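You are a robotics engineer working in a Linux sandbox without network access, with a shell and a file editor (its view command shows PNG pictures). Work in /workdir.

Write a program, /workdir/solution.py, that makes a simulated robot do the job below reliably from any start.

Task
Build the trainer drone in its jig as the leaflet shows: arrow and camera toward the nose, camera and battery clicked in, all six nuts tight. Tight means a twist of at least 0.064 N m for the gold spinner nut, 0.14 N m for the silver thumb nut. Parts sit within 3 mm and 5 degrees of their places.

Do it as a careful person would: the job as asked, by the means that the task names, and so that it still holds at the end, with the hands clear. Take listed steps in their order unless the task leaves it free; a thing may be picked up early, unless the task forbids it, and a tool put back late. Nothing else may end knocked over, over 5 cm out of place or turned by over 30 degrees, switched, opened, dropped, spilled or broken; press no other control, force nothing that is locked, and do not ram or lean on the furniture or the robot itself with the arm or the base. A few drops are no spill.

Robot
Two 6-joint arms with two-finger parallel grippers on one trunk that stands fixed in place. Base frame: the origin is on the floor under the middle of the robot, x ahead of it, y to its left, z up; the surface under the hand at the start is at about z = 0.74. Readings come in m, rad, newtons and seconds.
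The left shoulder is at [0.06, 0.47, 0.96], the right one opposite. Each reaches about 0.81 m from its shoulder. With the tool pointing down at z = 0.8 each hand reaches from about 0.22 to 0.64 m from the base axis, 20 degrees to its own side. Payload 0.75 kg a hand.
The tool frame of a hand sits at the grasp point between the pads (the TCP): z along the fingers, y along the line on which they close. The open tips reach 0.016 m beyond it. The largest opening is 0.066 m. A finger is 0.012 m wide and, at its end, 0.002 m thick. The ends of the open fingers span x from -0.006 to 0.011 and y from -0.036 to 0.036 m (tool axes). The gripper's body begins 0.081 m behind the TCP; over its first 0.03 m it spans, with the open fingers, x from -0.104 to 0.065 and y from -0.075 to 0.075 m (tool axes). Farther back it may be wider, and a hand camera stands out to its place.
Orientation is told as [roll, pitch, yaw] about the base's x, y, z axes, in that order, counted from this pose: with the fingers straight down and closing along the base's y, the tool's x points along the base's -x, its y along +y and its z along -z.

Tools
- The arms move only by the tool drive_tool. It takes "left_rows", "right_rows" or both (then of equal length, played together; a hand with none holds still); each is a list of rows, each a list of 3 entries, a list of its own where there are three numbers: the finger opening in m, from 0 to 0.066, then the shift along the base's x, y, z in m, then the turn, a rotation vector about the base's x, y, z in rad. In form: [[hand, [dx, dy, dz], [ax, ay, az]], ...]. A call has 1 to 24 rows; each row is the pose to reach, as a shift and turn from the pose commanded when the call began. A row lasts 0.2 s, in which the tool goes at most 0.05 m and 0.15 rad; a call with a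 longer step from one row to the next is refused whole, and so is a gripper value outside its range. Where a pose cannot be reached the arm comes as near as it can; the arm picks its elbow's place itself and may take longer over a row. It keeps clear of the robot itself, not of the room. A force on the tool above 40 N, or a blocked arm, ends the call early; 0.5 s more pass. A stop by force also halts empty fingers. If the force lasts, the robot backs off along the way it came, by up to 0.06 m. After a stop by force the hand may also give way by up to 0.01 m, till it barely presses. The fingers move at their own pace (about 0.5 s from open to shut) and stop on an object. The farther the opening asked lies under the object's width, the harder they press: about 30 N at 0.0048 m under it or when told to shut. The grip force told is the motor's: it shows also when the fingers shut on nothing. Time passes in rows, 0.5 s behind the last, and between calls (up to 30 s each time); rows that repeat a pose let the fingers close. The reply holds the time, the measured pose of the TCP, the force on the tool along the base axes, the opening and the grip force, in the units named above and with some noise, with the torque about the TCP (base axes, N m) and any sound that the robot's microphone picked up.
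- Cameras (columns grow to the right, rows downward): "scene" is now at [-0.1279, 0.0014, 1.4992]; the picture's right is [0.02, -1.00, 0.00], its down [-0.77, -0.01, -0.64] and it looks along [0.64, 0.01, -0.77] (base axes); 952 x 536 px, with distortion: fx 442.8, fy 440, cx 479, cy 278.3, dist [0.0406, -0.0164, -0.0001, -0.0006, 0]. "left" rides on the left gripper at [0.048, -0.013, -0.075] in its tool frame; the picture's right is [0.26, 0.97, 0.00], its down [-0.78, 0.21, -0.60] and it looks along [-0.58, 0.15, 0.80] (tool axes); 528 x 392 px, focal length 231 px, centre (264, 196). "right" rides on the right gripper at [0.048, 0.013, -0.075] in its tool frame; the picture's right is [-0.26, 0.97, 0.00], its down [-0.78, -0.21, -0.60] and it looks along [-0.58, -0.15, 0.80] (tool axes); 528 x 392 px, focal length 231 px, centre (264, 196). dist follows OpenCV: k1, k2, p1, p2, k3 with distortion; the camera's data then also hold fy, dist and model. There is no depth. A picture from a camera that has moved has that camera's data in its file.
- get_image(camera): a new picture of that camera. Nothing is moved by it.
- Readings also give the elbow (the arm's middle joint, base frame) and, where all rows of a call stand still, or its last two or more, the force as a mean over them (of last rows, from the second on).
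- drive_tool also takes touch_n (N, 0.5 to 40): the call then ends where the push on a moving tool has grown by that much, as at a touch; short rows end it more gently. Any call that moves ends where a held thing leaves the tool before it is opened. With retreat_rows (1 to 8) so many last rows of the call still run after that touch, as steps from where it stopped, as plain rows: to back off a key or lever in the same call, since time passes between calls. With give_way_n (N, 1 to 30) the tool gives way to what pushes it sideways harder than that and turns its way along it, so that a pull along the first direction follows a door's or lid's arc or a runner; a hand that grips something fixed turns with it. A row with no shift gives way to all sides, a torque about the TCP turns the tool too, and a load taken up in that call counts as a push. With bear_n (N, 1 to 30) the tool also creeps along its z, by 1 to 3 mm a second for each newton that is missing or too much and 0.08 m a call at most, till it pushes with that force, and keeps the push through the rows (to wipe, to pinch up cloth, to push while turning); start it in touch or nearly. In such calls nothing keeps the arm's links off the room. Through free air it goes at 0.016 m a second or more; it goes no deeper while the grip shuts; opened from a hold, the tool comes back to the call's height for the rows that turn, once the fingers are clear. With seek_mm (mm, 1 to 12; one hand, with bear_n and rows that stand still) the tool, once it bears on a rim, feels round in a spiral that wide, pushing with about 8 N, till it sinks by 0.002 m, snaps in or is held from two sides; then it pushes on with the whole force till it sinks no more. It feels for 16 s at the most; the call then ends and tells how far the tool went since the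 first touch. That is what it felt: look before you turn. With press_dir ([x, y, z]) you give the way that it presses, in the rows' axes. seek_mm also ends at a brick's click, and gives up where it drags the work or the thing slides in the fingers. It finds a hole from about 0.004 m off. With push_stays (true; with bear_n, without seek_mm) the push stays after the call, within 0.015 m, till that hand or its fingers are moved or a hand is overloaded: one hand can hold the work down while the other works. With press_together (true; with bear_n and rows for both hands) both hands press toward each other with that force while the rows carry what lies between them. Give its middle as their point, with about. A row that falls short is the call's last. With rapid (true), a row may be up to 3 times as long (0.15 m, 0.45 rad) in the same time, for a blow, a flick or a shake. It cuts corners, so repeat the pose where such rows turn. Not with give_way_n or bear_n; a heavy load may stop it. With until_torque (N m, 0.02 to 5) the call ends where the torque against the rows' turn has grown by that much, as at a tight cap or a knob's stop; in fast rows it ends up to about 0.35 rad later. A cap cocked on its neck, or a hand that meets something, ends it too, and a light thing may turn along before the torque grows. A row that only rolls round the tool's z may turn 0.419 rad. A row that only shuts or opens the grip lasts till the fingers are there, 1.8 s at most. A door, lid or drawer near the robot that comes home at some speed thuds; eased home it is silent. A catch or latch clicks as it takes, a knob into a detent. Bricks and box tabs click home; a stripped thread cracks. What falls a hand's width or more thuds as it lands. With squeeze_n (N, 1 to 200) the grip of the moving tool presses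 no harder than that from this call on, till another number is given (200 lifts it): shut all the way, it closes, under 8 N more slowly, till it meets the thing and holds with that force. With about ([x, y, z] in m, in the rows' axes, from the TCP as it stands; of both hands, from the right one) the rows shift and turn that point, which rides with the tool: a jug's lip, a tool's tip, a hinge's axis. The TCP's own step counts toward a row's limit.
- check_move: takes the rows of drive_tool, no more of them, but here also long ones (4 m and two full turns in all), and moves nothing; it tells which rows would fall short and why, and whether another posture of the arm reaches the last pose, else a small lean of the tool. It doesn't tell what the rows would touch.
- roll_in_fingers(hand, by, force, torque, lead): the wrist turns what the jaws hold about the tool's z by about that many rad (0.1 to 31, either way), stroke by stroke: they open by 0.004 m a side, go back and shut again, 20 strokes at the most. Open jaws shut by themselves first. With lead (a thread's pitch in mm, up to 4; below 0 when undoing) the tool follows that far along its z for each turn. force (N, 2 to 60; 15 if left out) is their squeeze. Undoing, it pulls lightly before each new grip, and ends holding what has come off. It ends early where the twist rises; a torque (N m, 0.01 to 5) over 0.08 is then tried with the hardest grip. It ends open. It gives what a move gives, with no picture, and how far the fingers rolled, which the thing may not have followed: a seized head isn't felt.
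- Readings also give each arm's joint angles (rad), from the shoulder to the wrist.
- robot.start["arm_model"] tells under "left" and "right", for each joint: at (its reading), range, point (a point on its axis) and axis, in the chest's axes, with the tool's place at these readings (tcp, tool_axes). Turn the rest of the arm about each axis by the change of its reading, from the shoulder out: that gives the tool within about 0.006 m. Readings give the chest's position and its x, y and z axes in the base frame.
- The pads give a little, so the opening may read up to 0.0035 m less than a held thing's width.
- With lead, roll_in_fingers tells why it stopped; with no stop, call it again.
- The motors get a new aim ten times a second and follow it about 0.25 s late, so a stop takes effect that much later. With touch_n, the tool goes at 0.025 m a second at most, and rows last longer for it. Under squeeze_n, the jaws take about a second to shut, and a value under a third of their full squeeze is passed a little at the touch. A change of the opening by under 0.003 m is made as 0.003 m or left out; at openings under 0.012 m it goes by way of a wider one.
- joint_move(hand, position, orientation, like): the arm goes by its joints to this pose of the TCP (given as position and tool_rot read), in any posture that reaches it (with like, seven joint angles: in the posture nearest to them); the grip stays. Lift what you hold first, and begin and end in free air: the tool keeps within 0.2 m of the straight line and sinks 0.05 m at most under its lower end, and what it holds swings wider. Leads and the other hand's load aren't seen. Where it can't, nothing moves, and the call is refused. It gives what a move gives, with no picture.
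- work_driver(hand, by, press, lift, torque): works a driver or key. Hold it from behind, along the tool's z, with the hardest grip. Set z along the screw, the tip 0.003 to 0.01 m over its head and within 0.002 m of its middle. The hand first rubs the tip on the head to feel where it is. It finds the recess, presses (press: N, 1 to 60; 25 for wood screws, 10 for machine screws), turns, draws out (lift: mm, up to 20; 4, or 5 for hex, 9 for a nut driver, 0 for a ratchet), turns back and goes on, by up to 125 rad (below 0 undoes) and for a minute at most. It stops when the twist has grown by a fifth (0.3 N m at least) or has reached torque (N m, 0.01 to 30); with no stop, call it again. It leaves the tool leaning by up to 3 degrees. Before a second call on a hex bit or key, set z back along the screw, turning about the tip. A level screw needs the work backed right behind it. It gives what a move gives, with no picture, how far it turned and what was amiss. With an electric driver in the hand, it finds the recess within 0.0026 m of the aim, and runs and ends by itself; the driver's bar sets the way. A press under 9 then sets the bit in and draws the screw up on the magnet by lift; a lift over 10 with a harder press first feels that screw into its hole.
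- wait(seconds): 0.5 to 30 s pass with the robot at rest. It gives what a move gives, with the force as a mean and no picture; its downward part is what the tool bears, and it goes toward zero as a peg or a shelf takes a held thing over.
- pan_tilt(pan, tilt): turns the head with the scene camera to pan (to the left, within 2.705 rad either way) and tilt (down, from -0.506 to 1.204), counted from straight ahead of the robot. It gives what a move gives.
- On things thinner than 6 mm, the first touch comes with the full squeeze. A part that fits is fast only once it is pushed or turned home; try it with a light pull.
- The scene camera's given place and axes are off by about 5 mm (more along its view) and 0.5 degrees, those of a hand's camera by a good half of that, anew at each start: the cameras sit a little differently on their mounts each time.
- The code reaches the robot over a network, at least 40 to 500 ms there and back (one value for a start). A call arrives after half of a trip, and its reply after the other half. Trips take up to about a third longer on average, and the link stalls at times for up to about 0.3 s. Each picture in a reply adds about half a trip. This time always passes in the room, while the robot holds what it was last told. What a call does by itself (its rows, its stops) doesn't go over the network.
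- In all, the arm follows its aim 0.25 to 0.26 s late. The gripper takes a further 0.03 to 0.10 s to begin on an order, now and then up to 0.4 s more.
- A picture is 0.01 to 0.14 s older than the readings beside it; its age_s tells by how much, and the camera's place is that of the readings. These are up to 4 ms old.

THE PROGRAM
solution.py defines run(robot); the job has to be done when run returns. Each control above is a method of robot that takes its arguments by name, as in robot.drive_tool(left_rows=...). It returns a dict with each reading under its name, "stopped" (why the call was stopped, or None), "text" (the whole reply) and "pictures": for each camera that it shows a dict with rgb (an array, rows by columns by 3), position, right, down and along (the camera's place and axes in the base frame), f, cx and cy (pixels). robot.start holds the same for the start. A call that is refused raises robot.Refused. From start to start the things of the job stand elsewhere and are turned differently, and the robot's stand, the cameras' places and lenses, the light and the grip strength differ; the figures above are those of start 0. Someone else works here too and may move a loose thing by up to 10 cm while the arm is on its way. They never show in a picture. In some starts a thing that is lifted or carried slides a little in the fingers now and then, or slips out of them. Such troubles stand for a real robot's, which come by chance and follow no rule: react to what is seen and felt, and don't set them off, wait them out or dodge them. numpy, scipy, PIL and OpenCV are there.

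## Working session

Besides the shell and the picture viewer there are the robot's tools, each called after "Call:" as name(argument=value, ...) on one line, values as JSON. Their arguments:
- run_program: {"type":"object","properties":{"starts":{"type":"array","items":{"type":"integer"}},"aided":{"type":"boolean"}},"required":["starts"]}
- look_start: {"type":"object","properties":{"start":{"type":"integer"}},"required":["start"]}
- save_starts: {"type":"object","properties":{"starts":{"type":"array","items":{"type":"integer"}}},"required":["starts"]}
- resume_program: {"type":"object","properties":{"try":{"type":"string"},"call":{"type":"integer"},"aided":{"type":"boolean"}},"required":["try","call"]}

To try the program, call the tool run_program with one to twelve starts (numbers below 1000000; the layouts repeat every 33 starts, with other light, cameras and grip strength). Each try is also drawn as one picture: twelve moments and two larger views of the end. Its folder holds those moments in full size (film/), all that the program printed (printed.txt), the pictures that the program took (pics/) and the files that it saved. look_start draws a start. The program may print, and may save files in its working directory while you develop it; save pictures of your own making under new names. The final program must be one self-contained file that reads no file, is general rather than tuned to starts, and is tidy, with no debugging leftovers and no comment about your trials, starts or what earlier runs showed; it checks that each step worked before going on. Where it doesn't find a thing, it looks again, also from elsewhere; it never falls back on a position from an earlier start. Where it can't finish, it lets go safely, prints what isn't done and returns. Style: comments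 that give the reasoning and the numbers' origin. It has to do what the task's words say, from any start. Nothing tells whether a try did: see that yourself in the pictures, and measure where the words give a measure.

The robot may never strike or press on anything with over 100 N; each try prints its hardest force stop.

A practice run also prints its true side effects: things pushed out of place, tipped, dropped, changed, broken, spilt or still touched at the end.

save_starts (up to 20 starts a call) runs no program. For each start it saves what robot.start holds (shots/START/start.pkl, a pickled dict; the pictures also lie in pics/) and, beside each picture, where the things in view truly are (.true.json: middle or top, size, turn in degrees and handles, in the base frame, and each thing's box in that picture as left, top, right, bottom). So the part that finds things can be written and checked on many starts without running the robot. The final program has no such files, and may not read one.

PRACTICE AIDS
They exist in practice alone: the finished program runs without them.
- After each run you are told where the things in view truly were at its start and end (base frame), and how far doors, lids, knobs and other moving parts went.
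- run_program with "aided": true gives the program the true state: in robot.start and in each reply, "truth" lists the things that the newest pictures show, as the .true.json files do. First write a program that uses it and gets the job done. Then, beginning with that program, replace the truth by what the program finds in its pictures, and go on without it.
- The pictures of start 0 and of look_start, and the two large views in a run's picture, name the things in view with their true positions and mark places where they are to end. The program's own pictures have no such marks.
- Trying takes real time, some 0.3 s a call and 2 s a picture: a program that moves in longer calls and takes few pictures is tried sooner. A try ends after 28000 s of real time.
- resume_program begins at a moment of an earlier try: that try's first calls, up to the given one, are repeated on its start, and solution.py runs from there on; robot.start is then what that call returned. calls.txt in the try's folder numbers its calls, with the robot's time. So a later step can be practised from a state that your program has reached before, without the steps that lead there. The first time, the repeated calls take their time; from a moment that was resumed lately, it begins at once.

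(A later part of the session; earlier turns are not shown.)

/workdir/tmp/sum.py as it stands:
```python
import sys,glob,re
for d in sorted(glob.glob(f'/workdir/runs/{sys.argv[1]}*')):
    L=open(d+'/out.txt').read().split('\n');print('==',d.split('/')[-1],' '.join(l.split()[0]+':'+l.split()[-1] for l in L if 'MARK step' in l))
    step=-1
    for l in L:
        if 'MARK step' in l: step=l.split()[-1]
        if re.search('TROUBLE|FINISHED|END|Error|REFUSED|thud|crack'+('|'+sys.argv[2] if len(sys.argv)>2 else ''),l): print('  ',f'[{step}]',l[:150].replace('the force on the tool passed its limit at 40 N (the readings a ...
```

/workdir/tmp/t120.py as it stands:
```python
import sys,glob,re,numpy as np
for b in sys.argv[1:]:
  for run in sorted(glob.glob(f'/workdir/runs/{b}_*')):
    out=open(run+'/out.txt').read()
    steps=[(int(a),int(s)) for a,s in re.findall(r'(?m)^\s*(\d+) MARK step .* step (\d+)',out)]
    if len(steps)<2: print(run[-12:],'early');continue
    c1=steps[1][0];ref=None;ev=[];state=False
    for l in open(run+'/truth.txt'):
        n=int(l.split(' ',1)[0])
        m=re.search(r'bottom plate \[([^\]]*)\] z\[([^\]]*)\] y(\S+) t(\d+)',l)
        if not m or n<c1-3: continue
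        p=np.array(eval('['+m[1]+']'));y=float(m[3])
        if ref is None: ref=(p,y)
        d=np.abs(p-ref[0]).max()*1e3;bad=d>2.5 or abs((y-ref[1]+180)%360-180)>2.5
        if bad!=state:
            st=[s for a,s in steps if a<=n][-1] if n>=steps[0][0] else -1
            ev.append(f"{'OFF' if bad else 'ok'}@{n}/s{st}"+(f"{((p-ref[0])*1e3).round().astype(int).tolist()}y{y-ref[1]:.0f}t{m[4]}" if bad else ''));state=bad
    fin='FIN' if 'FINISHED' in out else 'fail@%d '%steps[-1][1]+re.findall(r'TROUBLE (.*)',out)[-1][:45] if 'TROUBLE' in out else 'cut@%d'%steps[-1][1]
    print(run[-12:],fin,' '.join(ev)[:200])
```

```bash
cd /workdir; python tmp/t120.py 054; python tmp/sum.py 054 | grep -A30 start163 | head -60
```

```text
054_start157 FIN OFF@646/s9[-1, 3, 5]y2t4 ok@673/s9 OFF@2350/s19[-1, 2, 6]y2t1 ok@2352/s19 OFF@2393/s19[0, 2, 9]y0t1 ok@2421/s19
054_start158 FIN OFF@691/s9[-1, -1, 3]y0t2 ok@717/s9 OFF@718/s9[0, 0, 4]y0t3 ok@722/s9 OFF@763/s9[-1, -1, 3]y0t2 ok@814/s9 OFF@2280/s19[-2, 1, 8]y0t1 ok@2311/s19 OFF@2333/s19[-1, 1, 4]y0t1 ok@2334/s19
054_start159 FIN OFF@164/s1[2, -1, 5]y0t4 ok@165/s1 OFF@635/s9[-1, 1, 3]y0t2 ok@636/s9 OFF@658/s9[-2, -4, 6]y-4t4 ok@681/s9 OFF@701/s9[-1, 0, 3]y0t2 ok@704/s9 OFF@2587/s19[-2, 0, 5]y0t1 ok@2590/s19 OFF@2609/s19[0, 0, 
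054_start160 FIN OFF@2523/s19[-1, 1, 5]y1t1 ok@2524/s19
054_start161 FIN OFF@774/s9[-1, -1, 3]y0t2 ok@777/s9 OFF@798/s9[-4, -4, 11]y-1t8 ok@821/s9 OFF@843/s9[-1, -1, 3]y0t2 ok@868/s9 OFF@2607/s19[-1, -1, 4]y-1t2 ok@2610/s19 OFF@2653/s19[-7, -3, 17]y-2t12 ok@2675/s19 OFF@26
054_start162 fail@10 no hand gets at the thumb nut  
054_start163 fail@18 the right hand was stopped: stopped in row 5  
054_start164 FIN OFF@662/s9[-1, -1, 5]y0t2 ok@712/s9 OFF@731/s9[-1, 0, 4]y0t1 ok@752/s9 OFF@754/s9[-1, -1, 4]y0t2 ok@755/s9 OFF@2513/s19[-1, -2, 4]y-2t2 ok@2515/s19 OFF@2553/s19[-1, -1, 3]y0t2
054_start165 FIN OFF@2121/s19[-1, -1, 6]y0t1 ok@2148/s19 OFF@2192/s19[-1, -2, 5]y0t1 ok@2239/s19 OFF@2241/s19[1, 0, 4]y0t0 ok@2242/s19
054_start166 FIN OFF@1986/s19[0, -2, 9]y-1t0 ok@2009/s19 OFF@2054/s19[13, 23, 7]y16t1 ok@2101/s19
054_start167 FIN OFF@2108/s19[-1, 0, 8]y0t1 ok@2134/s19 OFF@2153/s19[0, 0, 3]y0t1 ok@2157/s19 OFF@2175/s19[-2, 0, 5]y0t1
054_start168 FIN 
== 054_start163 108:0 151:1 187:2 219:3 253:4 309:5 346:6 396:7 431:8 464:9 1424:10 1805:11 1838:12 2037:13 2348:14 2383:15 2494:16 2727:17 2911:18
   [4]  259 TROUBLE the red motor arm is not where it should be 
   [9]  470 TROUBLE the thumb nut is not where it should be 
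   [9]  631 TROUBLE no hand gets at the thumb nut 
   [9]  641 TROUBLE the thumb nut is not where it should be 
   [9]  808 TROUBLE the thumb nut is not where it should be 
   [9] 1041 TROUBLE the thumb nut is not where it should be 
   [10] 1549 TROUBLE the thumb nut gives way 
   [10] 1572 TROUBLE the thumb nut gives way 
   [10] 1739 TROUBLE the thumb nut gives way 
   [10] 1764 TROUBLE the thumb nut gives way 
   [12] 1865 SOUND heard: thud
   [12] 1865 TROUBLE the left hand was stopped: stopped in row 5 (left hand): the held thing left the tool; the commanded pose is now the measured one 
   [13] 2047 TROUBLE the spinner nut is not where it should be 
   [13] 2280 TROUBLE the spinner nut is nowhere to be seen 
   [13] 2311 TROUBLE the right hand was stopped: stopped in row 7 (right hand): the held thing left the tool; the commanded pose is now the measured one 
   [15] 2402 SOUND heard: thud
   [15] 2402 TROUBLE the right hand was stopped: stopped in row 17 (right hand): the held thing left the tool; the commanded pose is now the measured one 
   [15] 2437 TROUBLE the right hand was stopped: stopped in row 17 (right hand): the held thing left the tool; the commanded pose is now the measured one 
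   [16] 2583 TROUBLE the right hand was stopped: stopped in row 5 (right hand): 40N th
   [18] 2911 END rss 355 cpu 928.16 clock 7551.60 wall 5713.54
== 054_start164 107:0 143:1 185:2 220:3 253:4 288:5 323:6 399:7 457:8 518:9 762:10 1140:11 1172:12 1228:13 1296:14 1333:15 1402:16 1714:17 2002:18 2178:19
   [8]  470 TROUBLE the right hand was stopped: stopped in row 7 (right hand): the held thing left the tool; the commanded pose is now the measured one 
   [10]  863 TROUBLE the thumb nut gives way 
   [10]  918 TROUBLE the thumb nut gives way 
   [10] 1009 TROUBLE the right hand was stopped: stopped in row 12 (right hand): the held thing left the tool; the commanded pose is now the measured one 
   [10] 1038 TROUBLE the right hand was stopped: stopped in row 13 (right hand): the held thing left the tool; the commanded pose is now the measured one 
   [10] 1075 TROUBLE the right hand was stopped: stopped in row 12 (right hand): the held thing left the tool; the commanded pose is now the measured one 
   [19] 2500 FINISHED []
   [19] 2580 TROUBLE the right hand was stopped: stopped in row 7 (right hand): 40N th
   [19] 2580 END rss 351 cpu 336.64 clock 7397.90 wall 5632.65
```

```bash
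cd /workdir; cat dev/hand.py; cat dev/work.py
```

```text
from find import *
#--
# The point of the pads that is set on a hold: 3 mm up from the fingertips, in the middle of their width.
PAD = np.array([3.0, 0, 13.0]) * MM


class Trouble(Exception):
    """Something did not go as it should; the step is to be looked at afresh."""


class Stopped(Trouble):
    """The robot ended a move early: by force, by torque, or because the load left the fingers."""


class Missing(Trouble):
    """A search of the whole bench has not turned up a part."""


def reachable(q):
    return np.all((q > LOWEST) & (q < HIGHEST), -1)


def heard(reply, *sounds):
    return any(sound in line for line in reply.get('text', '').splitlines() if line.startswith('heard') for sound in sounds)


def between(A, B, share):
    return pose(rot(share * turn_of(B[:3, :3] @ A[:3, :3].T)) @ A[:3, :3], A[:3, 3] + share * (B[:3, 3] - A[:3, 3]))


def gap(A, B):
    """How far apart two poses are: in m, and in rad."""
    return norm(A[:3, 3] - B[:3, 3]), norm(turn_of(A[:3, :3] @ B[:3, :3].T))


class Hand:
    """One arm, steered by where its tool truly is: the joints' readings plus their calibrated offsets."""

    def __init__(self, robot, side):
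        self.robot, self.side, self.clicked = robot, side, False
        self.calibrate(np.zeros(15))
        self.take(robot.start)
        self.opening = WIDEST
        self.lose_aim()
        self.told_mount = self.mount = inv(self.reading) @ camera_pose(robot.start['pictures'][side])
        self.white = self.load = self.expected = self.held_width = self.best_match = None

    def calibrate(self, errors):
        """errors: the joints' offsets, a shift of the shoulder, and a shift and a turn of the tool on its wrist."""
        self.errors, self.offsets = errors, errors[:6]
        self.base, self.tip = pose(None, errors[6:9]), pose(rot(errors[12:]), errors[9:12])

    def tool_at(self, q):
        return self.base @ forward(self.side, q) @ self.tip

    def joints_for(self, T):
        return inverse(self.side, inv(self.base) @ T @ inv(self.tip))

    def take(self, reply):
        side = self.side
        turn = Rotation.from_euler('xyz', reply[side + '_tool_rot']).as_matrix()
        self.reading = pose(turn @ DOWN, reply[side + '_position'])
        self.width, self.reply = reply[side + '_width'], reply
        self.clicked = self.clicked or heard(reply, 'snap', 'click')

    @property
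    def q(self):
        return inverse(self.side, self.reading) + self.offsets

    @property
    def T(self):
        return self.tool_at(self.q)

    def lag(self, q, way):
        """How far each joint comes to rest from its aim, after moving up (way 1), down (-1) or not at all (0).

        Sag and friction were measured in free air; the shoulder's both grow with the reach.
        """
        reach = norm(forward(self.side, q)[:2, 3] - SHOULDER[self.side][:2])
        sag = np.array([0, 7 + 40 * reach, 5, -1, 0.5, 0]) / 1000
        friction = np.array([2.5, 11 + 18 * reach, 5, 2, 4.5, 2.2]) / 1000
        return sag - way * friction

    def send(self, steps, **options):
        """Plays a list of steps, each an aim for the joints or an opening."""
        todo, last = [], self.aim
        for step in steps:
            T = last
            if np.isscalar(step):
                self.opening = float(np.clip(step, 0, WIDEST))
            else:
                T = forward(self.side, np.clip(step - self.offsets, *STOPS))
            shift, turn = gap(T, last)
            # A row may take 0.05 m and 0.15 rad.
            count = int(max(shift / 0.049, turn / 0.148)) + 1
            todo += [(self.opening, between(last, T, (k + 1) / count)) for k in range(count)]
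            last = T
        for first in range(0, len(todo), 24):
            chunk = todo[first:first + 24]
            rows = [[opening, (T[:3, 3] - self.aim[:3, 3]).tolist(), turn_of(T[:3, :3] @ self.aim[:3, :3].T).tolist()]
                    for opening, T in chunk]
            self.take(self.robot.drive_tool(**{self.side + '_rows': rows}, **options))
            self.opening, self.aim = chunk[-1]
            if self.reply['stopped']:
                self.lose_aim()
                raise Stopped(f'the {self.side} hand was stopped: {self.reply["stopped"]}')

    def lose_aim(self):
        """At the start and after a stop, the pose last commanded is known only to lie within the joints' slack."""
        self.aim, self.doubt = forward(self.side, self.idle(self.q) - self.offsets), 20.0

    def learn_aim(self, q):
        """Corrects the belief in the commanded pose by where a free move to q has ended.

        doubt is the belief's variance in units of a move's own scatter, which is about 1 mm.
        """
        meant = forward(self.side, q - self.offsets)
        self.doubt = max(self.doubt + 0.05, gap(meant, self.reading)[0] / (2 * MM) - 1.5)
        gain = self.doubt / (self.doubt + 1)
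        near = between(meant, self.reading, gain)
        self.aim = pose(near[:3, :3] @ meant[:3, :3].T @ self.aim[:3, :3], self.aim[:3, 3] + near[:3, 3] - meant[:3, 3])
        self.doubt *= 1 - gain

    def jump(self, q):
        """A joint move, which works from any posture and sets the commanded pose outright."""
        aim = self.idle(q) - self.offsets
        T = forward(self.side, aim)
        self.take(self.robot.joint_move(hand=self.side, position=T[:3, 3].tolist(), like=np.insert(aim, 2, 0).tolist(),
                                        orientation=Rotation.from_matrix(T[:3, :3] @ DOWN).as_euler('xyz').tolist()))
        self.aim, self.doubt = T, 2.0

    def leads(self, path):
        """Aims that take the joints along a path, each leading by the joint's lag. The first takes up the slack."""
        moves, way, aims = np.ptp(path, axis=0) > 0.0008, np.zeros(6), []
        for q, step in zip(path, np.gradient(path, axis=0)):
            way = np.where(moves & (abs(step) > 1e-5), np.sign(step), way)
            aims.append(q - self.lag(q, way if aims else 0.8 * way))
        return aims

    def idle(self, q):
        """The aim that leaves the joints at q in the middle of their slack."""
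        return q - self.lag(q, np.zeros(6))

    def follow(self, path, free=True):
        """Takes the joints along a path and waits two rows for them to arrive. free: it is to end touching nothing."""
        aims = self.leads(np.vstack([self.q, path]))
        self.send([*aims, aims[-1], aims[-1]])
        if free:
            self.learn_aim(path[-1])

    def line(self, goal, speed=0.1, start=None):
        """Joint angles along the straight way to a pose, row by row, slowing toward the end."""
        start = self.T if start is None else start
        shift, turn = gap(goal, start)
        rows = int(1.5 * max(shift, 0.2 * turn) / (0.2 * speed)) + 1
        shares = np.sin(np.arange(1, rows + 1) / rows * math.pi / 2)
        return self.joints_for(np.array([between(start, goal, s) for s in shares]))

    def go(self, goal, speed=0.1, free=True):
        self.follow(self.line(goal, speed), free)

    def swing(self, q, start=None):
        """Joint angles along the way to q that turns all joints evenly."""
        start = self.q if start is None else start
        rows = int(np.max(abs(q - start) / (0.06, 0.06, 0.09, 0.12, 0.12, 0.125))) + 2
        return start + (q - start) * (np.arange(1, rows + 1) / rows)[:, None]

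    def settle(self, goal):
        """Nudges the pads, twice at the most, to within a millimetre of a goal. Returns how far off they still are."""
        for _ in range(2):
            miss = apply(self.T, PAD) - apply(goal, PAD)
            log('  settle', miss * 1e3)  #D
            if max(norm(miss[:2]), abs(miss[2])) < MM:
                break
            self.go(goal, 0.03)
        return norm(apply(self.T, PAD) - apply(goal, PAD))

    def bear(self, newtons, **seek):
        """Presses straight down with a force for some three seconds, or while feeling round for a hole."""
        # Sinking into a hole and clicking home are told as stops, and the joints' friction can pass for 40 N.
        with contextlib.suppress(Stopped):
            self.send([self.opening] * (2 if seek else 12), bear_n=newtons, press_dir=[0, 0, -1], **seek)
        log('bear', newtons, self.T[:3, 3] * 1e3, np.array(self.reply[self.side + '_wrist_force']))  #D
        self.lose_aim()

    def grips(self, width):
        """Whether the shut fingers have a thing of about that width between them. The pads give by up to 3.5 mm."""
        return min(width - 3.7 * MM, 0.7 * width) < self.width < width + 6 * MM

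    def look(self):
        reply = self.robot.get_image(camera=self.side)
        self.clicked = self.clicked or heard(reply, 'snap', 'click')
        return Shot(self, reply['pictures'][self.side])

    def viewpoint(self, target, distance, R, uv=(264, 80)):
        """The tool's pose, turned by R, from which its camera shows a point at a pixel and a distance."""
        ray = unit(np.array([(uv[0] - 264) / 231, (uv[1] - 196) / 231, 1]))
        return pose(R, target - R @ apply(self.mount, ray * distance))


def table_colour(view):
    """The bare table fills most of the bench in any picture; the brighter half of it is out of the shadows."""
    grid = np.stack([*np.meshgrid(np.arange(0.28, 0.72, 0.01), np.arange(-0.5, 0.5, 0.01)), np.full((100, 44), TABLE)], -1)
    uv = view.pixels(grid)
    colours = view.colours(uv)[view.shows(uv)]
    light = colours.mean(1)
    return np.median(colours[light >= np.median(light)], 0) if len(light) > 100 else None


class Shot(View):
    """A hand camera's picture, with the fingers in it marked as covered."""

    def __init__(self, hand, picture):
        super().__init__(picture, 1.0)
        self.hand, self.width = hand, hand.width
        self.joints = inverse(hand.side, self.T @ inv(hand.told_mount))
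        self.fingers = Shape(finger_solids(hand.width))
        self.place()
        self.table = table_colour(self)
        if hand.white is not None:
            self.white = hand.white

    def place(self):
        """Works out the camera's pose by the hand's present calibration."""
        self.tool = self.hand.tool_at(self.joints + self.hand.offsets)
        self.T = self.tool @ self.hand.mount
        self.covered = cv2.dilate(self.mask([(self.fingers, self.tool)]), np.ones((5, 5), np.uint8))

    def bare(self, T=None):
        """The same picture with nothing marked as covered, for things that lie in front of the fingers."""
        view = copy.copy(self)
        view.covered, view.T = np.zeros_like(self.covered), self.T if T is None else T
        return view
from plan import *
#--


def raised(hand, T, level):
    """The joints with the tool lifted to a level, and drawn in as far as the reach demands."""
    inward = unit((SHOULDER[hand.side] - T[:3, 3]) * (1, 1, 0))
    for pull in np.arange(0, 0.15, 0.01) if level > T[2, 3] else ():
        q = hand.joints_for(shifted(T, UP * (level - T[2, 3]) + pull * inward))
        if reachable(q):
            return q
    return hand.joints_for(T)


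def clearance(hand, room, path):
    """How high the hand and its load pass over things along a path of joint angles."""
    tools = np.array([hand.tool_at(q) for q in path])
    points = hand_at(tools, max(hand.width, hand.opening))
    if hand.load:
        shape = hand.load.kind.shape
        load = apply(hand.load.T, np.vstack([shape.a, (shape.a + shape.b) / 2, shape.core]))
        points = np.hstack([points, load @ tools[:, :3, :3].transpose(0, 2, 1) + tools[:, None, :3, 3]])
    return room.headroom(points, 10).min()


def route(hand, room, goal):
    """A way to a pose: straight up, across at the lowest level that clears all by 25 mm, and straight down."""
    start, best, path = hand.T, -np.inf, None
    for level in TABLE + np.arange(0.05, 0.34, 0.02):
        up, over = raised(hand, start, level), raised(hand, goal, level)
        across = hand.swing(over, up)
        free = clearance(hand, room, np.vstack([up, across]))
        if free > best:
            best, path = free, [hand.line(hand.tool_at(up), 0.15), across, hand.line(goal, 0.15, hand.tool_at(over))]
        if free > 0.025:
            break
    return np.vstack(path)


def arrow_way(board, shots):
    """The board's pose, turned so that its white arrow and sockets lie where the pictures show them."""
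    ways = [Part(BOARD, board.T @ pose(rot_z(k * math.pi / 2))) for k in range(4)]
    log('   arrow', np.array([way.painted(shots) for way in ways]))  #D
    return max(ways, key=lambda way: way.painted(shots)).T


class Worker(Bench):
    """Carries parts about the bench."""

    def bodies(self, *but):
        return [(DISC, part.T) if part.spins else part.body for part in self.things if part not in but]

    def room(self, *but):
        return Room(self.bodies(*but))

    def around(self, part):
        return nearby([other for other in self.things if other is not part], part.middle, 0.08)

    def nearest(self, point):
        return min(self.hands, key=lambda hand: norm(point - SHOULDER[hand.side]))

    def lift(self, hand):
        """Goes straight up. In free air the hand also learns anew which pose it was last told."""
        hand.go(hand.tool_at(raised(hand, hand.T, hand.T[2, 3] + HOVER)), 0.06)

    def rest(self, hands):
        for hand in hands:
            if np.abs(hand.q - park(hand)).max() > 0.1:
                hand.follow(route(hand, self.room(), hand.tool_at(park(hand))))

    def travel(self, hand, goal):
        self.rest(other for other in self.hands if other is not hand)
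        if hand.doubt > 3:
            self.lift(hand)
        hand.follow(route(hand, self.room(), goal))

    def overlook(self, hand, point, distance, headings=(0.5, -0.5)):
        """Pictures of a point from above, from its two sides."""
        room, shots, hand.opening = self.room(), [], WIDEST
        for heading in headings:
            for d in distance + np.arange(0, 0.16, 0.02):
                q = outlook(hand, point, d, tool_turn(bearing(hand, point) + heading, 0), (264 + 150 * heading, 80), TABLE)
                if q is not None and clearance(hand, room, [q]) > 0.025:
                    self.travel(hand, hand.tool_at(q))
                    shots.append(hand.look())
                    break
        return shots

    def examine(self, hand, part):
        """Measures a loose part closely. Returns whether it is there; a sliver of outline is no proof of that."""
        kind, others = part.kind, self.around(part)
        shots = self.overlook(hand, part.middle, max(0.15, 2.5 * kind.shape.radius))
        seen = look_for(kind, shots, [part.T[:3, :3]] + kind.rests * (len(kind.rests) > 1), part.T, 0.01, others, (0, 0.004))
        if kind in PROPS:
            flipped = seen.T @ FLIPPED
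            log('   sides', seen.match, look_for(kind, shots, [flipped[:3, :3]], flipped, 0.01, others, (0, 0.004)).match, seen.T[2, 2])  #D
            seen = max(seen, look_for(kind, shots, [flipped[:3, :3]], flipped, 0.01, others, (0, 0.004)), key=lambda part: part.match)
        if not kind.fold and shots:
            # A nut shows so few edges, and so many glints, that it is also tried in every way that it can lie.
            starts = (kind.resting(rot_z(yaw) @ R, seen.middle[:2]) for R in kind.rests + kind.falls for yaw in np.arange(0, 6.2, 0.52))
            T = max((fit(shots, kind.shape, T, others, [0.005, 0.005, 0.001, 0.002, 0.002, 0.2], (10, 5, 3), 80) for T in starts),
                    key=lambda found: found[1])[0]
            seen = max(seen, Part(kind, T, agreement(shots, kind, T, others)), key=lambda part: part.match)
        level, tilt = kind.levelled(seen.T)
        log('inspect', kind.name, show(inv(part.T) @ seen.T), seen.match, 'foot', seen.foot * 1e3, 'tilt', math.degrees(tilt), 'at', seen.middle)  #D
        # A nut's glints let it pass for a tilted one, though it rolls off whatever it could lean on.
        if tilt < (0.2 if kind.fold else 0.8) and shots:
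            level = fit(shots, kind.shape, level, others, [0.003] * 3 + [0.002, 0.002, 0.05], (4, 3, 2))[0]
            flat = Part(kind, level, agreement(shots, kind, level, others))
            log('   flat', flat.match, 'foot', flat.foot * 1e3)  #D
            seen = flat if flat.match > seen.match - (0.03 if kind.fold else 0.1) else seen
        for shot in shots: note('inspect ' + kind.name, shot, [seen.body], others)  #D
        log('   in view', np.array([in_view(shot, kind, seen.T, others) for shot in shots]))  #D
        if (seen.match < kind.sure - 0.1 or any(seen.clashes(other) for other in self.fixtures[:1] + self.built)
                or all(in_view(shot, kind, seen.T, others) < 0.3 for shot in shots)):
            return False
        seen.T = shifted(seen.T, max(0, -seen.foot) * UP)
        part.T, part.match, part.inspected = arrow_way(seen, shots) if kind is BOARD else seen.T, seen.match, True
        return True

    def inspect(self, hand, part):
        if not self.examine(hand, part):
            self.lose(part)

    def lose(self, part):
        for parts in (self.loose, self.built):
            if part in parts:
                parts.remove(part)
        self.last_seen[part.kind] = part.T
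        raise Trouble(f'the {part.kind.name} is not where it should be')

    def sweep(self, hand, stagger):
        """Pictures from 0.27 m of all of the bench that a hand reaches. The fingers hide a different part of each."""
        s, room, shots = MIRROR[hand.side], self.room(), []
        hand.opening, depths = WIDEST, np.arange(0.25, 0.7, 0.11)
        for x, y in [(x, y) for y, way in ((0.5, 1), (0.28, -1), (0.08, 1)) for x in depths[::way]]:
            target = np.array([x + stagger, -s * (y + stagger), TABLE])
            q = outlook(hand, target, 0.27, tool_turn((0.2 + 12 * stagger) * s, 0), (264, 70), TABLE + 0.14)
            if q is not None and clearance(hand, room, hand.swing(q)) > 0.015:
                hand.follow(hand.swing(q))
                shots.append(hand.look())
        self.rest([hand])
        return shots

    def look_through(self, kind, *where):
        """Takes stock of a missing kind and examines each new sighting, until one is true or none is left."""
        wanted = self.missing(kind)
        for _ in range(5):
            known = list(self.loose)
            self.take_stock([kind], *where)
            false = [part for part in self.loose if part not in known and not self.examine(self.nearest(part.middle), part)]
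            log('sighted', [(p.middle.round(3), p in false) for p in self.loose if p not in known])  #D
            self.loose, self.phantoms = [part for part in self.loose if part not in false], self.phantoms + false
            if not false or self.missing(kind) < wanted:
                return

    def survey(self, done, sought=None):
        """Takes stock of the whole bench, up to three times and from different places, until a test is passed."""
        shots = []
        for stagger in (0.0, 0.04, -0.04):
            if not done():
                self.rest(self.hands)
                fresh, scene = [shot for hand in self.hands for shot in self.sweep(hand, stagger)], scene_view(self.robot)
                scene.T, shots = self.scene_error @ scene.T, shots + fresh
                where = [scene] + fresh, shots, (0.52, 0), (0.32, 0.72)
                self.take_stock([kind for kind in [*KIT, RACK, PEG_BOARD] if kind is not sought], *where)
                if sought:
                    self.look_through(sought, *where)
                log('survey', len(fresh), 'missing', [k.name for k in list(KIT) + [RACK, PEG_BOARD] if self.missing(k)])  #D

    def look_round(self, kind, T):
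        """Looks for a missing part round a pose: on the table, on other things, and leaning on them."""
        wanted, point = self.missing(kind), apply(T, kind.shape.middle) * (1, 1, 0) + TABLE * UP
        shots = self.overlook(self.nearest(point), point, 0.28, (0.6, 0, -0.6))
        for shot in shots: note('search ' + kind.name, shot, [], [])  #D
        for aloft in (False, True):
            if self.missing(kind) == wanted:
                self.look_through(kind, shots, shots, point[:2], 0.17, aloft)
        if self.missing(kind) == wanted and kind.fold:
            fall = max(0, self.room().headroom(apply(T, kind.shape.core), 0))
            part = look_askew(kind, shots, shifted(T, -fall * UP), nearby(self.things, point, 0.1))
            log('askew', part.middle, part.match)  #D
            if part.match > min(kind.sure + 0.08, 0.68) and is_plausible(part, shots, self.things):
                self.loose.append(part)

    def grasp(self, hand, part, grip):
        """Takes hold of a part, looking at it twice more on the way down. Returns its pose in the tool's frame."""
        kind, grips, others = part.kind, grips_of(part.kind), self.around(part)
        hold, width, first, shots = grips.T[grip], grips.width[grip], part.T, []

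        def look():
            shots.append(hand.look())
            part.T, match, length = fit(shots, kind.shape, part.T, others, [1.5 * MM, 1.5 * MM, MM, 0.003, 0.003, 0.02], (4, 3, 2), prior=first)
            log('refit', show(inv(first) @ part.T), match, length, agreement(shots[-1:], kind, part.T, others), part.match)  #D
            note('refit ' + kind.name, shots[-1], [part.body], others)  #D
            if agreement(shots[-1:], kind, part.T, others) < 0.45 * part.match:
                raise Trouble(f'the {kind.name} has moved')

        # Should this try fail, the next one is to prefer another grip.
        self.penalty[kind] = self.penalty.get(kind, 0.0) + 0.4 * grips.like(grip)
        hand.opening = min(WIDEST, width + 0.03)
        self.travel(hand, shifted(part.T @ hold, HOVER * UP))
        look()
        room = self.room(part)
        # A finger on a propeller has to come down near the hub, where the blade is low, and is aimed before it touches.
        spares = (0.006,) if kind in PROPS and grips.cost[grip] < ROUGH else (0.018, 0.013, 0.008)
        above = 4 * MM * UP * (kind in PROPS)
        hand.opening = min(WIDEST, width + next((spare for spare in spares if room.headroom(
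            hand_at([part.T @ hold], width + spare), 3)[0] > -0.5 * MM), spares[-1]))
        hand.go(shifted(part.T @ hold, above), 0.06, free=kind in PROPS)
        look()
        if hand.settle(shifted(part.T @ hold, above)) > 5 * MM:
            raise Trouble(f'the fingers do not get round the {kind.name}')
        if kind in PROPS:
            hand.go(shifted(part.T @ hold, -2 * MM * UP), 0.03, free=False)
        log('grasp miss', show(inv(part.T @ hold) @ hand.T))  #D
        hand.send([0.0] * 5, squeeze_n=16 if kind in PROPS else 200)
        log('closed', hand.width * 1e3, 'of', width * 1e3, show(inv(part.T @ hold) @ hand.T))  #D
        if not hand.grips(width):
            raise Trouble(f'the fingers missed the {kind.name}')
        # The fingers draw the part to the middle between them.
        held = inv(hand.T) @ part.T
        held[1, 3] -= apply(held, grips.centre[grip])[1]
        return held

    def take(self, hand, part, grip):
        held = self.grasp(hand, part, grip)
        self.loose.remove(part)
        hand.load, hand.expected, hand.held_width, hand.best_match = Part(part.kind, held), held, hand.width, 0.0
        hand.go(shifted(hand.T, HOVER * UP), 0.06, free=False)
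        self.weigh_up(hand, hand.look())

    def weigh_up(self, hand, shot):
        """Measures how the load lies in the fingers. It turns most easily about the line on which they close."""
        load, view, fingers = hand.load, shot.bare(hand.mount), [(shot.fingers, np.eye(4))]
        if not hand.grips(hand.held_width):
            raise Trouble(f'the {load.kind.name} has slipped out')
        tight = np.array([0.7 * MM, 0.3 * MM, 0.7 * MM, 0.005, 0.008, 0.015])
        loose = np.array([2 * MM, 0.5 * MM, 2 * MM, 0.06, 0.08, 0.08])

        def best(starts, sd, reaches):
            return max((fit([view], load.kind.shape, T, fingers, sd, reaches, 200, pivot=apply(inv(T), PAD))[:2] for T in starts),
                       key=lambda found: found[1])

        def slid(angles, shifts=((0, 0, 0),)):
            return [shifted(turned(hand.expected, rot_y(angle), PAD), np.array(shift) * MM) for angle in angles for shift in shifts]

        T, match = best([hand.expected], tight, (4, 3, 2))
        d = lambda T: show(pose(T[:3, :3] @ hand.expected[:3, :3].T, apply(T @ inv(hand.expected), PAD) - PAD))  #D
        log('in hand', d(T), match, hand.width * 1e3)  #D
        # Wider searches, each made only if the match has fallen far enough, and believed only if it gains enough.
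        wide = slid(np.arange(-0.6, 0.61, 0.15), [(0, 0, 0), (0, 0, 5), (4, 0, 0), (-4, 0, 0)]), loose, (9, 5, 3, 2)
        if load.kind in PROPS:
            searches = [(0.02, 0.0, [hand.expected @ pose(rot_z(yaw)) for yaw in np.arange(-0.4, 0.41, 0.1)], loose, (8, 5, 3, 2)),
                        (0.12, 0.07, *wide)]
        elif load.kind.shape.radius < 0.045:
            # A small part shifts but hardly turns, while its glints and round edges would pass for those of a tilted one.
            searches = [(-1.0, 0.04, slid([0], [(2, 0, 0), (-2, 0, 0), (4, 0, 0), (-4, 0, 0), (0, 0, 3)]), tight, (4, 3, 2)),
                        (0.2 if load.kind.fold else 0.3, 0.2, *wide)]
        else:
            # What is held by a stud, a tube or a motor also turns about that.
            swung = [turned(hand.expected, rot(angle * hand.expected[:3, 2]), PAD) for angle in np.arange(-0.48, 0.49, 0.08)]
            searches = [(0.02, 0.02, slid((-0.14, -0.08, -0.04, 0.04, 0.08, 0.14)), tight * (1, 1, 1, 2, 3, 2), (6, 3, 2)),
                        (0.06, 0.04, swung, tight * (1, 1, 1, 6, 4, 3), (9, 5, 3, 2)), (0.12, 0.12, *wide)]
        for fall, gain, starts, sd, reaches in searches:
            if match < load.match - fall:
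                found, better = best(starts, sd, reaches)
                log('   slid', d(found), better)  #D
                if better > max(match + gain, 0.4):
                    T, match, hand.expected = found, better, found
        note('held ' + load.kind.name, view, [(load.kind.shape, T)], fingers)  #D
        load.T, load.match, hand.best_match = T, match, max(match, hand.best_match)

    def easiest(self, hand, places):
        """Of some places for the load, each a pose and a cost, the one that suits the way in which it is held."""
        tools = np.array([T for T, _ in places]) @ inv(hand.load.T)
        above = tools + np.outer(np.r_[UP, 0], [0, 0, 0, 0.03])
        cost = np.maximum(strain(hand, tools), strain(hand, above)) + [cost for _, cost in places]
        k = np.argsort(cost)[:100]
        room, widths = self.room(), np.full(len(k), hand.width)
        cost[k] += np.minimum(5, crowding(room, tools[k], widths)) + 0.5 * (room.headroom(hand_at(tools[k], widths + 0.012), 2) < 3.5 * MM)
        k = k[cost[k].argmin()]
        if not np.isfinite(cost[k]):
            raise Trouble(f'the {hand.load.kind.name} cannot be brought there as it is held')
        return places[k][0]

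    def let_go(self, hand):
        """Stops pushing, so that the hand does not spring on, and opens the fingers."""
        hand.send([hand.idle(hand.q)] * 2 + [hand.width + 0.012] * 3)
        hand.load = None

    def set_down(self, hand, goal):
        """Lowers the load until the bench bears it, 3 mm past where it should touch."""
        load = hand.load
        self.travel(hand, shifted(goal, 0.025 * UP) @ inv(load.T))
        self.weigh_up(hand, hand.look())
        goal = self.easiest(hand, [(goal, 0)])
        hand.go(shifted(goal, -0.003 * UP) @ inv(load.T), 0.04, free=False)
        log('set down', show(inv(goal) @ hand.T @ load.T))  #D
        self.let_go(hand)
        self.loose.append(Part(load.kind, goal))
        self.lift(hand)

    def topple(self, hand, goal):
        """Lets go of the load while it leans on its lower edge, and draws the fingers from under it."""
        load = hand.load
        self.travel(hand, goal @ inv(load.T))
        mark(self, 'topple')  #D
        hand.load, self.last_seen[load.kind] = None, load.kind.resting(np.eye(3), apply(goal, load.kind.shape.middle)[:2])
        hand.send([WIDEST] * 4)
        hand.go(backed_off(hand.T), 0.06, free=False)
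        self.lift(hand)

    def put_aside(self, hand):
        """Sets the load down on a free spot: as it usually lies if the grip allows that, or else as it is held."""
        load, room = hand.load, self.room()
        places = resting_places(load.kind, room, self.jig, load.kind.rests)
        held = (hand.T @ load.T)[:3, :3]
        self.set_down(hand, self.easiest(hand, places + [
            (load.kind.resting(rot_z(yaw_of(T)) @ held, apply(T, load.kind.shape.middle)[:2]), 3 + cost) for T, cost in places]))

    def recover(self):
        """After a mishap: lifts the hands clear, sets down what they still hold, and notes where the rest was lost."""
        for hand in self.hands:
            if hand.load and not hand.grips(hand.held_width):
                self.last_seen[hand.load.kind], hand.load = hand.T @ hand.load.T, None
            if not hand.load and hand.opening < hand.width + 0.004:
                self.let_go(hand)
        for hand in self.hands:
            if clearance(hand, self.room(), [hand.q]) < 0.03 or hand.doubt > 3:
                self.lift(hand)
            if hand.load:
                self.put_aside(hand)
```

```bash
cd /workdir; cat tmp/f.sh; bash tmp/f.sh 054_start163 464 1424 'settle\|in hand\|flat\|in view\|refit' 170 | head -120
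```

```text
awk -v a=$2 -v b=$3 '$1>=a && $1<=b' /workdir/runs/$1*/out.txt | grep -v "${4:-refit\|settle\|STOP\|MARK\|frame \[\|host \[\|  stroke \|  flat\|grasp miss}" | cut -c1-${5:-140}
 464 AUDIT [-0.4 -0.2 -0.0 | -0.5 0.3 0.1] 0.61 free [-0.3 -0.1 0.1 | -0.5 0.5 -0.0] 0.62 off 0.44 ([0.493, -0.15], 0.764, -90.0, 0)
 464 MARK step clock 1036 cpu 114 wall 756 step 9
 470 inspect thumb nut [-0.0 -4.8 8.9 | 50.1 92.8 92.8] 0.11 foot -0.76 tilt 0.01 at [ 0.577 -0.419  0.749]
 470 TROUBLE the thumb nut is not where it should be 
 470 MARK trouble clock 1050 cpu 115 wall 763 step 9
 477 AUDIT [-0.5 -0.3 0.3 | -0.1 0.3 0.0] 0.58 free [-0.4 -0.3 0.4 | -0.3 0.3 0.0] 0.59 off 0.27 ([0.493, -0.15], 0.764, -90.0, 0)
 483 sighted []
 483 sighted []
 555 inspect thumb nut [7.3 -12.5 0.1 | -1.5 -52.4 -0.1] 0.34 foot -0.80 tilt 0.00 at [ 0.601 -0.067  0.749]
 555 sighted [(array([ 0.6  , -0.07 ,  0.761]), True)]
 555 sighted []
 555 survey 30 missing ['thumb nut']
 627 inspect thumb nut [-9.4 2.1 11.3 | 1.3 -131.3 -6.6] 0.77 foot 4.47 tilt 2.89 at [ 0.606 -0.224  0.754]
 627 sighted [(array([ 0.606, -0.224,  0.754]), False)]
 627 survey 30 missing []
 627 search thumb nut 1 -> 0 [(array([0.301, 0.02 , 0.747]), np.float64(0.79)), (array([ 0.606, -0.224,  0.754]), np.float64(0.77))]
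 631 inspect thumb nut [-21.2 2.1 -11.6 | -1.2 58.3 3.7] 0.68 foot 6.54 tilt 3.13 at [ 0.616 -0.243  0.756]
 631 TROUBLE no hand gets at the thumb nut 
 631 MARK trouble clock 1418 cpu 211 wall 1011 step 9
 637 AUDIT [-0.5 -0.2 0.2 | -0.4 0.3 0.0] 0.62 free [-0.4 -0.1 0.3 | -0.5 0.3 0.1] 0.61 off 0.31 ([0.493, -0.15], 0.764, -90.0, 0)
 641 inspect thumb nut [4.4 -6.3 13.1 | 2.0 -144.6 -3.7] 0.30 foot 0.77 tilt 0.01 at [ 0.615 -0.242  0.75 ]
 641 TROUBLE the thumb nut is not where it should be 
 641 MARK trouble clock 1450 cpu 217 wall 1028 step 9
 647 AUDIT [-0.4 -0.2 0.1 | -0.3 0.3 0.0] 0.60 free [-0.3 -0.1 0.1 | -0.4 0.3 0.0] 0.60 off 0.12 ([0.493, -0.15], 0.764, -90.0, 0)
 653 sighted []
 653 sighted []
 725 inspect thumb nut [4.9 -0.2 -17.7 | -0.2 -16.4 -0.0] 0.00 foot 10.13 tilt 0.63 at [ 0.606 -0.05   0.76 ]
 725 sighted [(array([ 0.602, -0.068,  0.76 ]), True)]
 725 sighted []
 725 survey 30 missing ['thumb nut']
 797 inspect thumb nut [0.2 4.2 19.7 | 5.6 -110.7 1.6] 0.24 foot 5.96 tilt 4.01 at [0.448 0.083 0.756]
 797 sighted [(array([0.453, 0.094, 0.752]), True)]
 804 inspect thumb nut [-11.1 -0.5 -1.2 | -0.8 -160.8 -7.9] 0.74 foot -0.57 tilt 2.06 at [ 0.609 -0.215  0.749]
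 804 sighted [(array([ 0.609, -0.215,  0.75 ]), False)]
 804 survey 30 missing []
 804 search thumb nut 1 -> 0 [(array([0.301, 0.02 , 0.747]), np.float64(0.79)), (array([ 0.609, -0.215,  0.75 ]), np.float64(0.74))]
 808 inspect thumb nut [1.1 0.3 8.5 | -0.5 -161.1 -3.1] 0.22 foot 0.46 tilt 0.00 at [ 0.609 -0.22   0.75 ]
 808 TROUBLE the thumb nut is not where it should be 
 808 MARK trouble clock 1864 cpu 342 wall 1293 step 9
 815 AUDIT [-0.4 -0.2 0.2 | -0.4 0.3 0.0] 0.61 free [-0.4 -0.1 0.2 | -0.5 0.3 0.0] 0.61 off 0.16 ([0.493, -0.15], 0.764, -90.0, 0)
 821 sighted []
 821 sighted []
 893 inspect thumb nut [-16.8 -11.1 7.9 | -3.4 -3.5 -3.7] 0.31 foot 17.07 tilt 4.99 at [ 0.589 -0.077  0.764]
 893 sighted [(array([ 0.606, -0.067,  0.756]), True)]
 893 sighted []
 893 survey 30 missing ['thumb nut']
 965 inspect thumb nut [4.6 -8.0 -10.7 | -6.5 -4.7 0.1] 0.25 foot -0.56 tilt 0.01 at [0.446 0.081 0.749]
 965 sighted [(array([0.45 , 0.092, 0.755]), True)]
 965 sighted []
 965 survey 30 missing ['thumb nut']
1037 inspect thumb nut [12.3 -13.6 0.6 | 2.9 -2.4 0.5] 0.78 foot 4.56 tilt 3.18 at [ 0.616 -0.239  0.751]
1037 sighted [(array([ 0.616, -0.239,  0.751]), False)]
1037 survey 30 missing []
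1037 search thumb nut 1 -> 0 [(array([0.301, 0.02 , 0.747]), np.float64(0.79)), (array([ 0.616, -0.239,  0.751]), np.float64(0.78))]
1041 inspect thumb nut [-16.3 12.0 4.6 | 79.9 46.4 42.2] 0.70 foot -0.02 tilt 0.00 at [ 0.605 -0.231  0.75 ]
1041 TROUBLE the thumb nut is not where it should be 
1041 MARK trouble clock 2364 cpu 443 wall 1538 step 9
1047 AUDIT [-0.5 -0.3 0.2 | -0.3 0.3 -0.1] 0.59 free [-0.4 -0.2 0.2 | -0.4 0.3 0.0] 0.60 off 0.17 ([0.493, -0.15], 0.764, -90.0, 0)
1053 sighted []
1053 sighted []
1125 inspect thumb nut [-14.7 -5.3 1.0 | 0.4 -3.1 -2.5] 0.23 foot 9.50 tilt 0.90 at [ 0.592 -0.073  0.756]
1125 sighted [(array([ 0.607, -0.067,  0.754]), True)]
1129 inspect thumb nut [-2.8 -6.8 -0.1 | 6.3 -5.7 4.3] 0.64 foot 5.47 tilt 7.57 at [ 0.607 -0.233  0.753]
1129 sighted [(array([ 0.61 , -0.226,  0.753]), True)]
1133 inspect thumb nut [-2.1 -0.2 18.1 | -0.2 169.1 -1.5] 0.25 foot -0.29 tilt 0.00 at [ 0.577 -0.203  0.749]
1133 sighted [(array([ 0.573, -0.199,  0.75 ]), True)]
1133 sighted []
1133 survey 30 missing ['thumb nut']
1200 sighted []
1200 survey 30 missing ['thumb nut']
1265 sighted []
1265 survey 30 missing ['thumb nut']
1265 move white propeller left 2.15 False [340.0 80.0 740.0 | 0.0 0.0 180.0] hold [0. 0. 5.] lean 21.34
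1270    sides 0.78 0.44 1.00
1270 inspect white propeller [-0.2 0.1 0.1 | 1.0 -1.1 0.1] 0.78 foot 20.18 tilt 0.15 at [0.44  0.094 0.764]
1275 grasp miss [0.1 0.2 0.5 | -0.0 0.3 -0.1]
1276 closed 10.60 of 12.60 [1.4 -0.4 0.8 | 0.2 0.1 -0.3]
1278    slid [1.5 0.3 1.6 | -5.7 -0.1 4.2] 0.76
1278    slid [-0.3 0.1 0.5 | 0.3 0.8 0.0] 0.77
1278 MARK held clock 2893 cpu 571 wall 1861 step 9
1281 set down [-0.8 1.3 0.2 | 0.5 -0.1 -0.2]
1289 sighted []
1289 sighted []
1289 move blue propeller left 2.93 False [310.0 -160.0 740.0 | -0.0 -0.0 -90.0] hold [0. 0. 5.] lean 31.50
1293    sides 0.73 0.38 1.00
1293 inspect blue propeller [-0.0 -0.4 0.9 | 0.4 -0.1 -0.0] 0.73 foot 19.80 tilt 0.42 at [0.572 0.095 0.763]
1300 grasp miss [0.8 1.3 -0.2 | -0.4 0.2 0.1]
1301 closed 10.40 of 12.60 [1.4 0.5 0.5 | -0.1 0.2 -0.2]
1303    slid [2.2 -0.3 0.9 | 12.2 -1.3 -2.9] 0.78
1303    slid [-0.3 0.1 0.5 | -0.1 0.7 -0.2] 0.78
1303 MARK held clock 2957 cpu 584 wall 1900 step 9
1307    slid [-0.3 -0.1 0.4 | -0.6 0.5 -0.2] 0.77
1308 set down [0.3 2.0 0.4 | 0.4 -0.3 -0.2]
1320 inspect thumb nut [-0.4 -0.2 -0.5 | -1.4 0.9 -60.7] 0.69 foot -0.37 tilt 0.02 at [0.604 0.102 0.746]
1320 sighted [(array([0.604, 0.102, 0.747]), False)]
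1320 search thumb nut 1 -> 0 [(array([0.301, 0.02 , 0.747]), np.float64(0.79)), (array([0.604, 0.102, 0.747]), np.float64(0.69))]
1324 inspect thumb nut [0.2 -0.4 -0.4 | -2.2 -0.4 -0.3] 0.68 foot -0.64 tilt 2.28 at [0.604 0.102 0.746]
1324 move thumb nut left 1.05 False [420.0 0.0 740.0 | 0.0 0.0 180.0] hold [0. 0. 8.] lean 23.97
1329 grasp miss [-0.7 0.6 0.3 | -0.2 -0.1 -0.0]
1330 closed 17.80 of 19.60 [-0.8 0.7 0.6 | -0.1 -0.1 0.1]
1332    slid [-1.0 -0.1 0.6 | -0.1 -0.2 -0.5] 0.79
1332 MARK held clock 3030 cpu 591 wall 1940 step 9
1335    slid [-1.3 0.0 1.1 | -0.1 -0.3 -0.4] 0.79
1336 set down [-1.7 0.8 -0.7 | 0.2 0.3 -0.0]
1345 inspect thumb nut [-1.0 1.4 -0.4 | 0.0 0.0 -32.5] 0.68 foot -0.44 tilt 0.00 at [ 0.421 -0.001  0.746]
1345 move thumb nut right 0.31 True [559.3 -147.2 810.4 | -0.1 -0.0 105.2] hold [0. 0. 8.] lean 12.00
1351 grasp miss [-0.2 -1.1 0.7 | 0.1 0.0 0.3]
1352 closed 17.60 of 19.60 [0.3 -0.5 0.7 | 0.2 0.3 -0.3]
1354    slid [0.9 0.2 -0.7 | -0.0 0.3 0.0] 0.72
1354 MARK held clock 3086 cpu 594 wall 1968 step 9
1356    slid [0.9 0.2 -0.9 | -0.1 0.3 -0.1] 0.71
1356 frame [-0.5 0.2 0.4 | -0.1 -0.2 -0.1] 0.56 3458.78
1356 host [-0.2 -0.2 -0.0 | -0.0 -0.0 -0.1] 0.69 142.94
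1358    slid [0.9 0.2 -1.0 | -0.1 0.3 -0.1] 0.75
1358 frame [-0.5 -0.1 0.1 | -0.1 -0.2 -0.1] 0.58 3578.71
1358 host [-0.2 -0.2 -0.0 | -0.0 -0.0 -0.1] 0.70 166.10
1360 peck [-2.28   3.528] [-3.2  3.2 10. ] [-0.6  4.6  8.1] inf
1361    slid [0.9 0.2 -0.9 | -0.0 0.4 -0.0] 0.74
1361 frame [-0.0 0.1 -0.0 | -0.1 -0.2 -0.0] 0.57 3707.37
1361 host [-0.0 -0.2 -0.0 | -0.0 0.0 -0.2] 0.65 194.06
```

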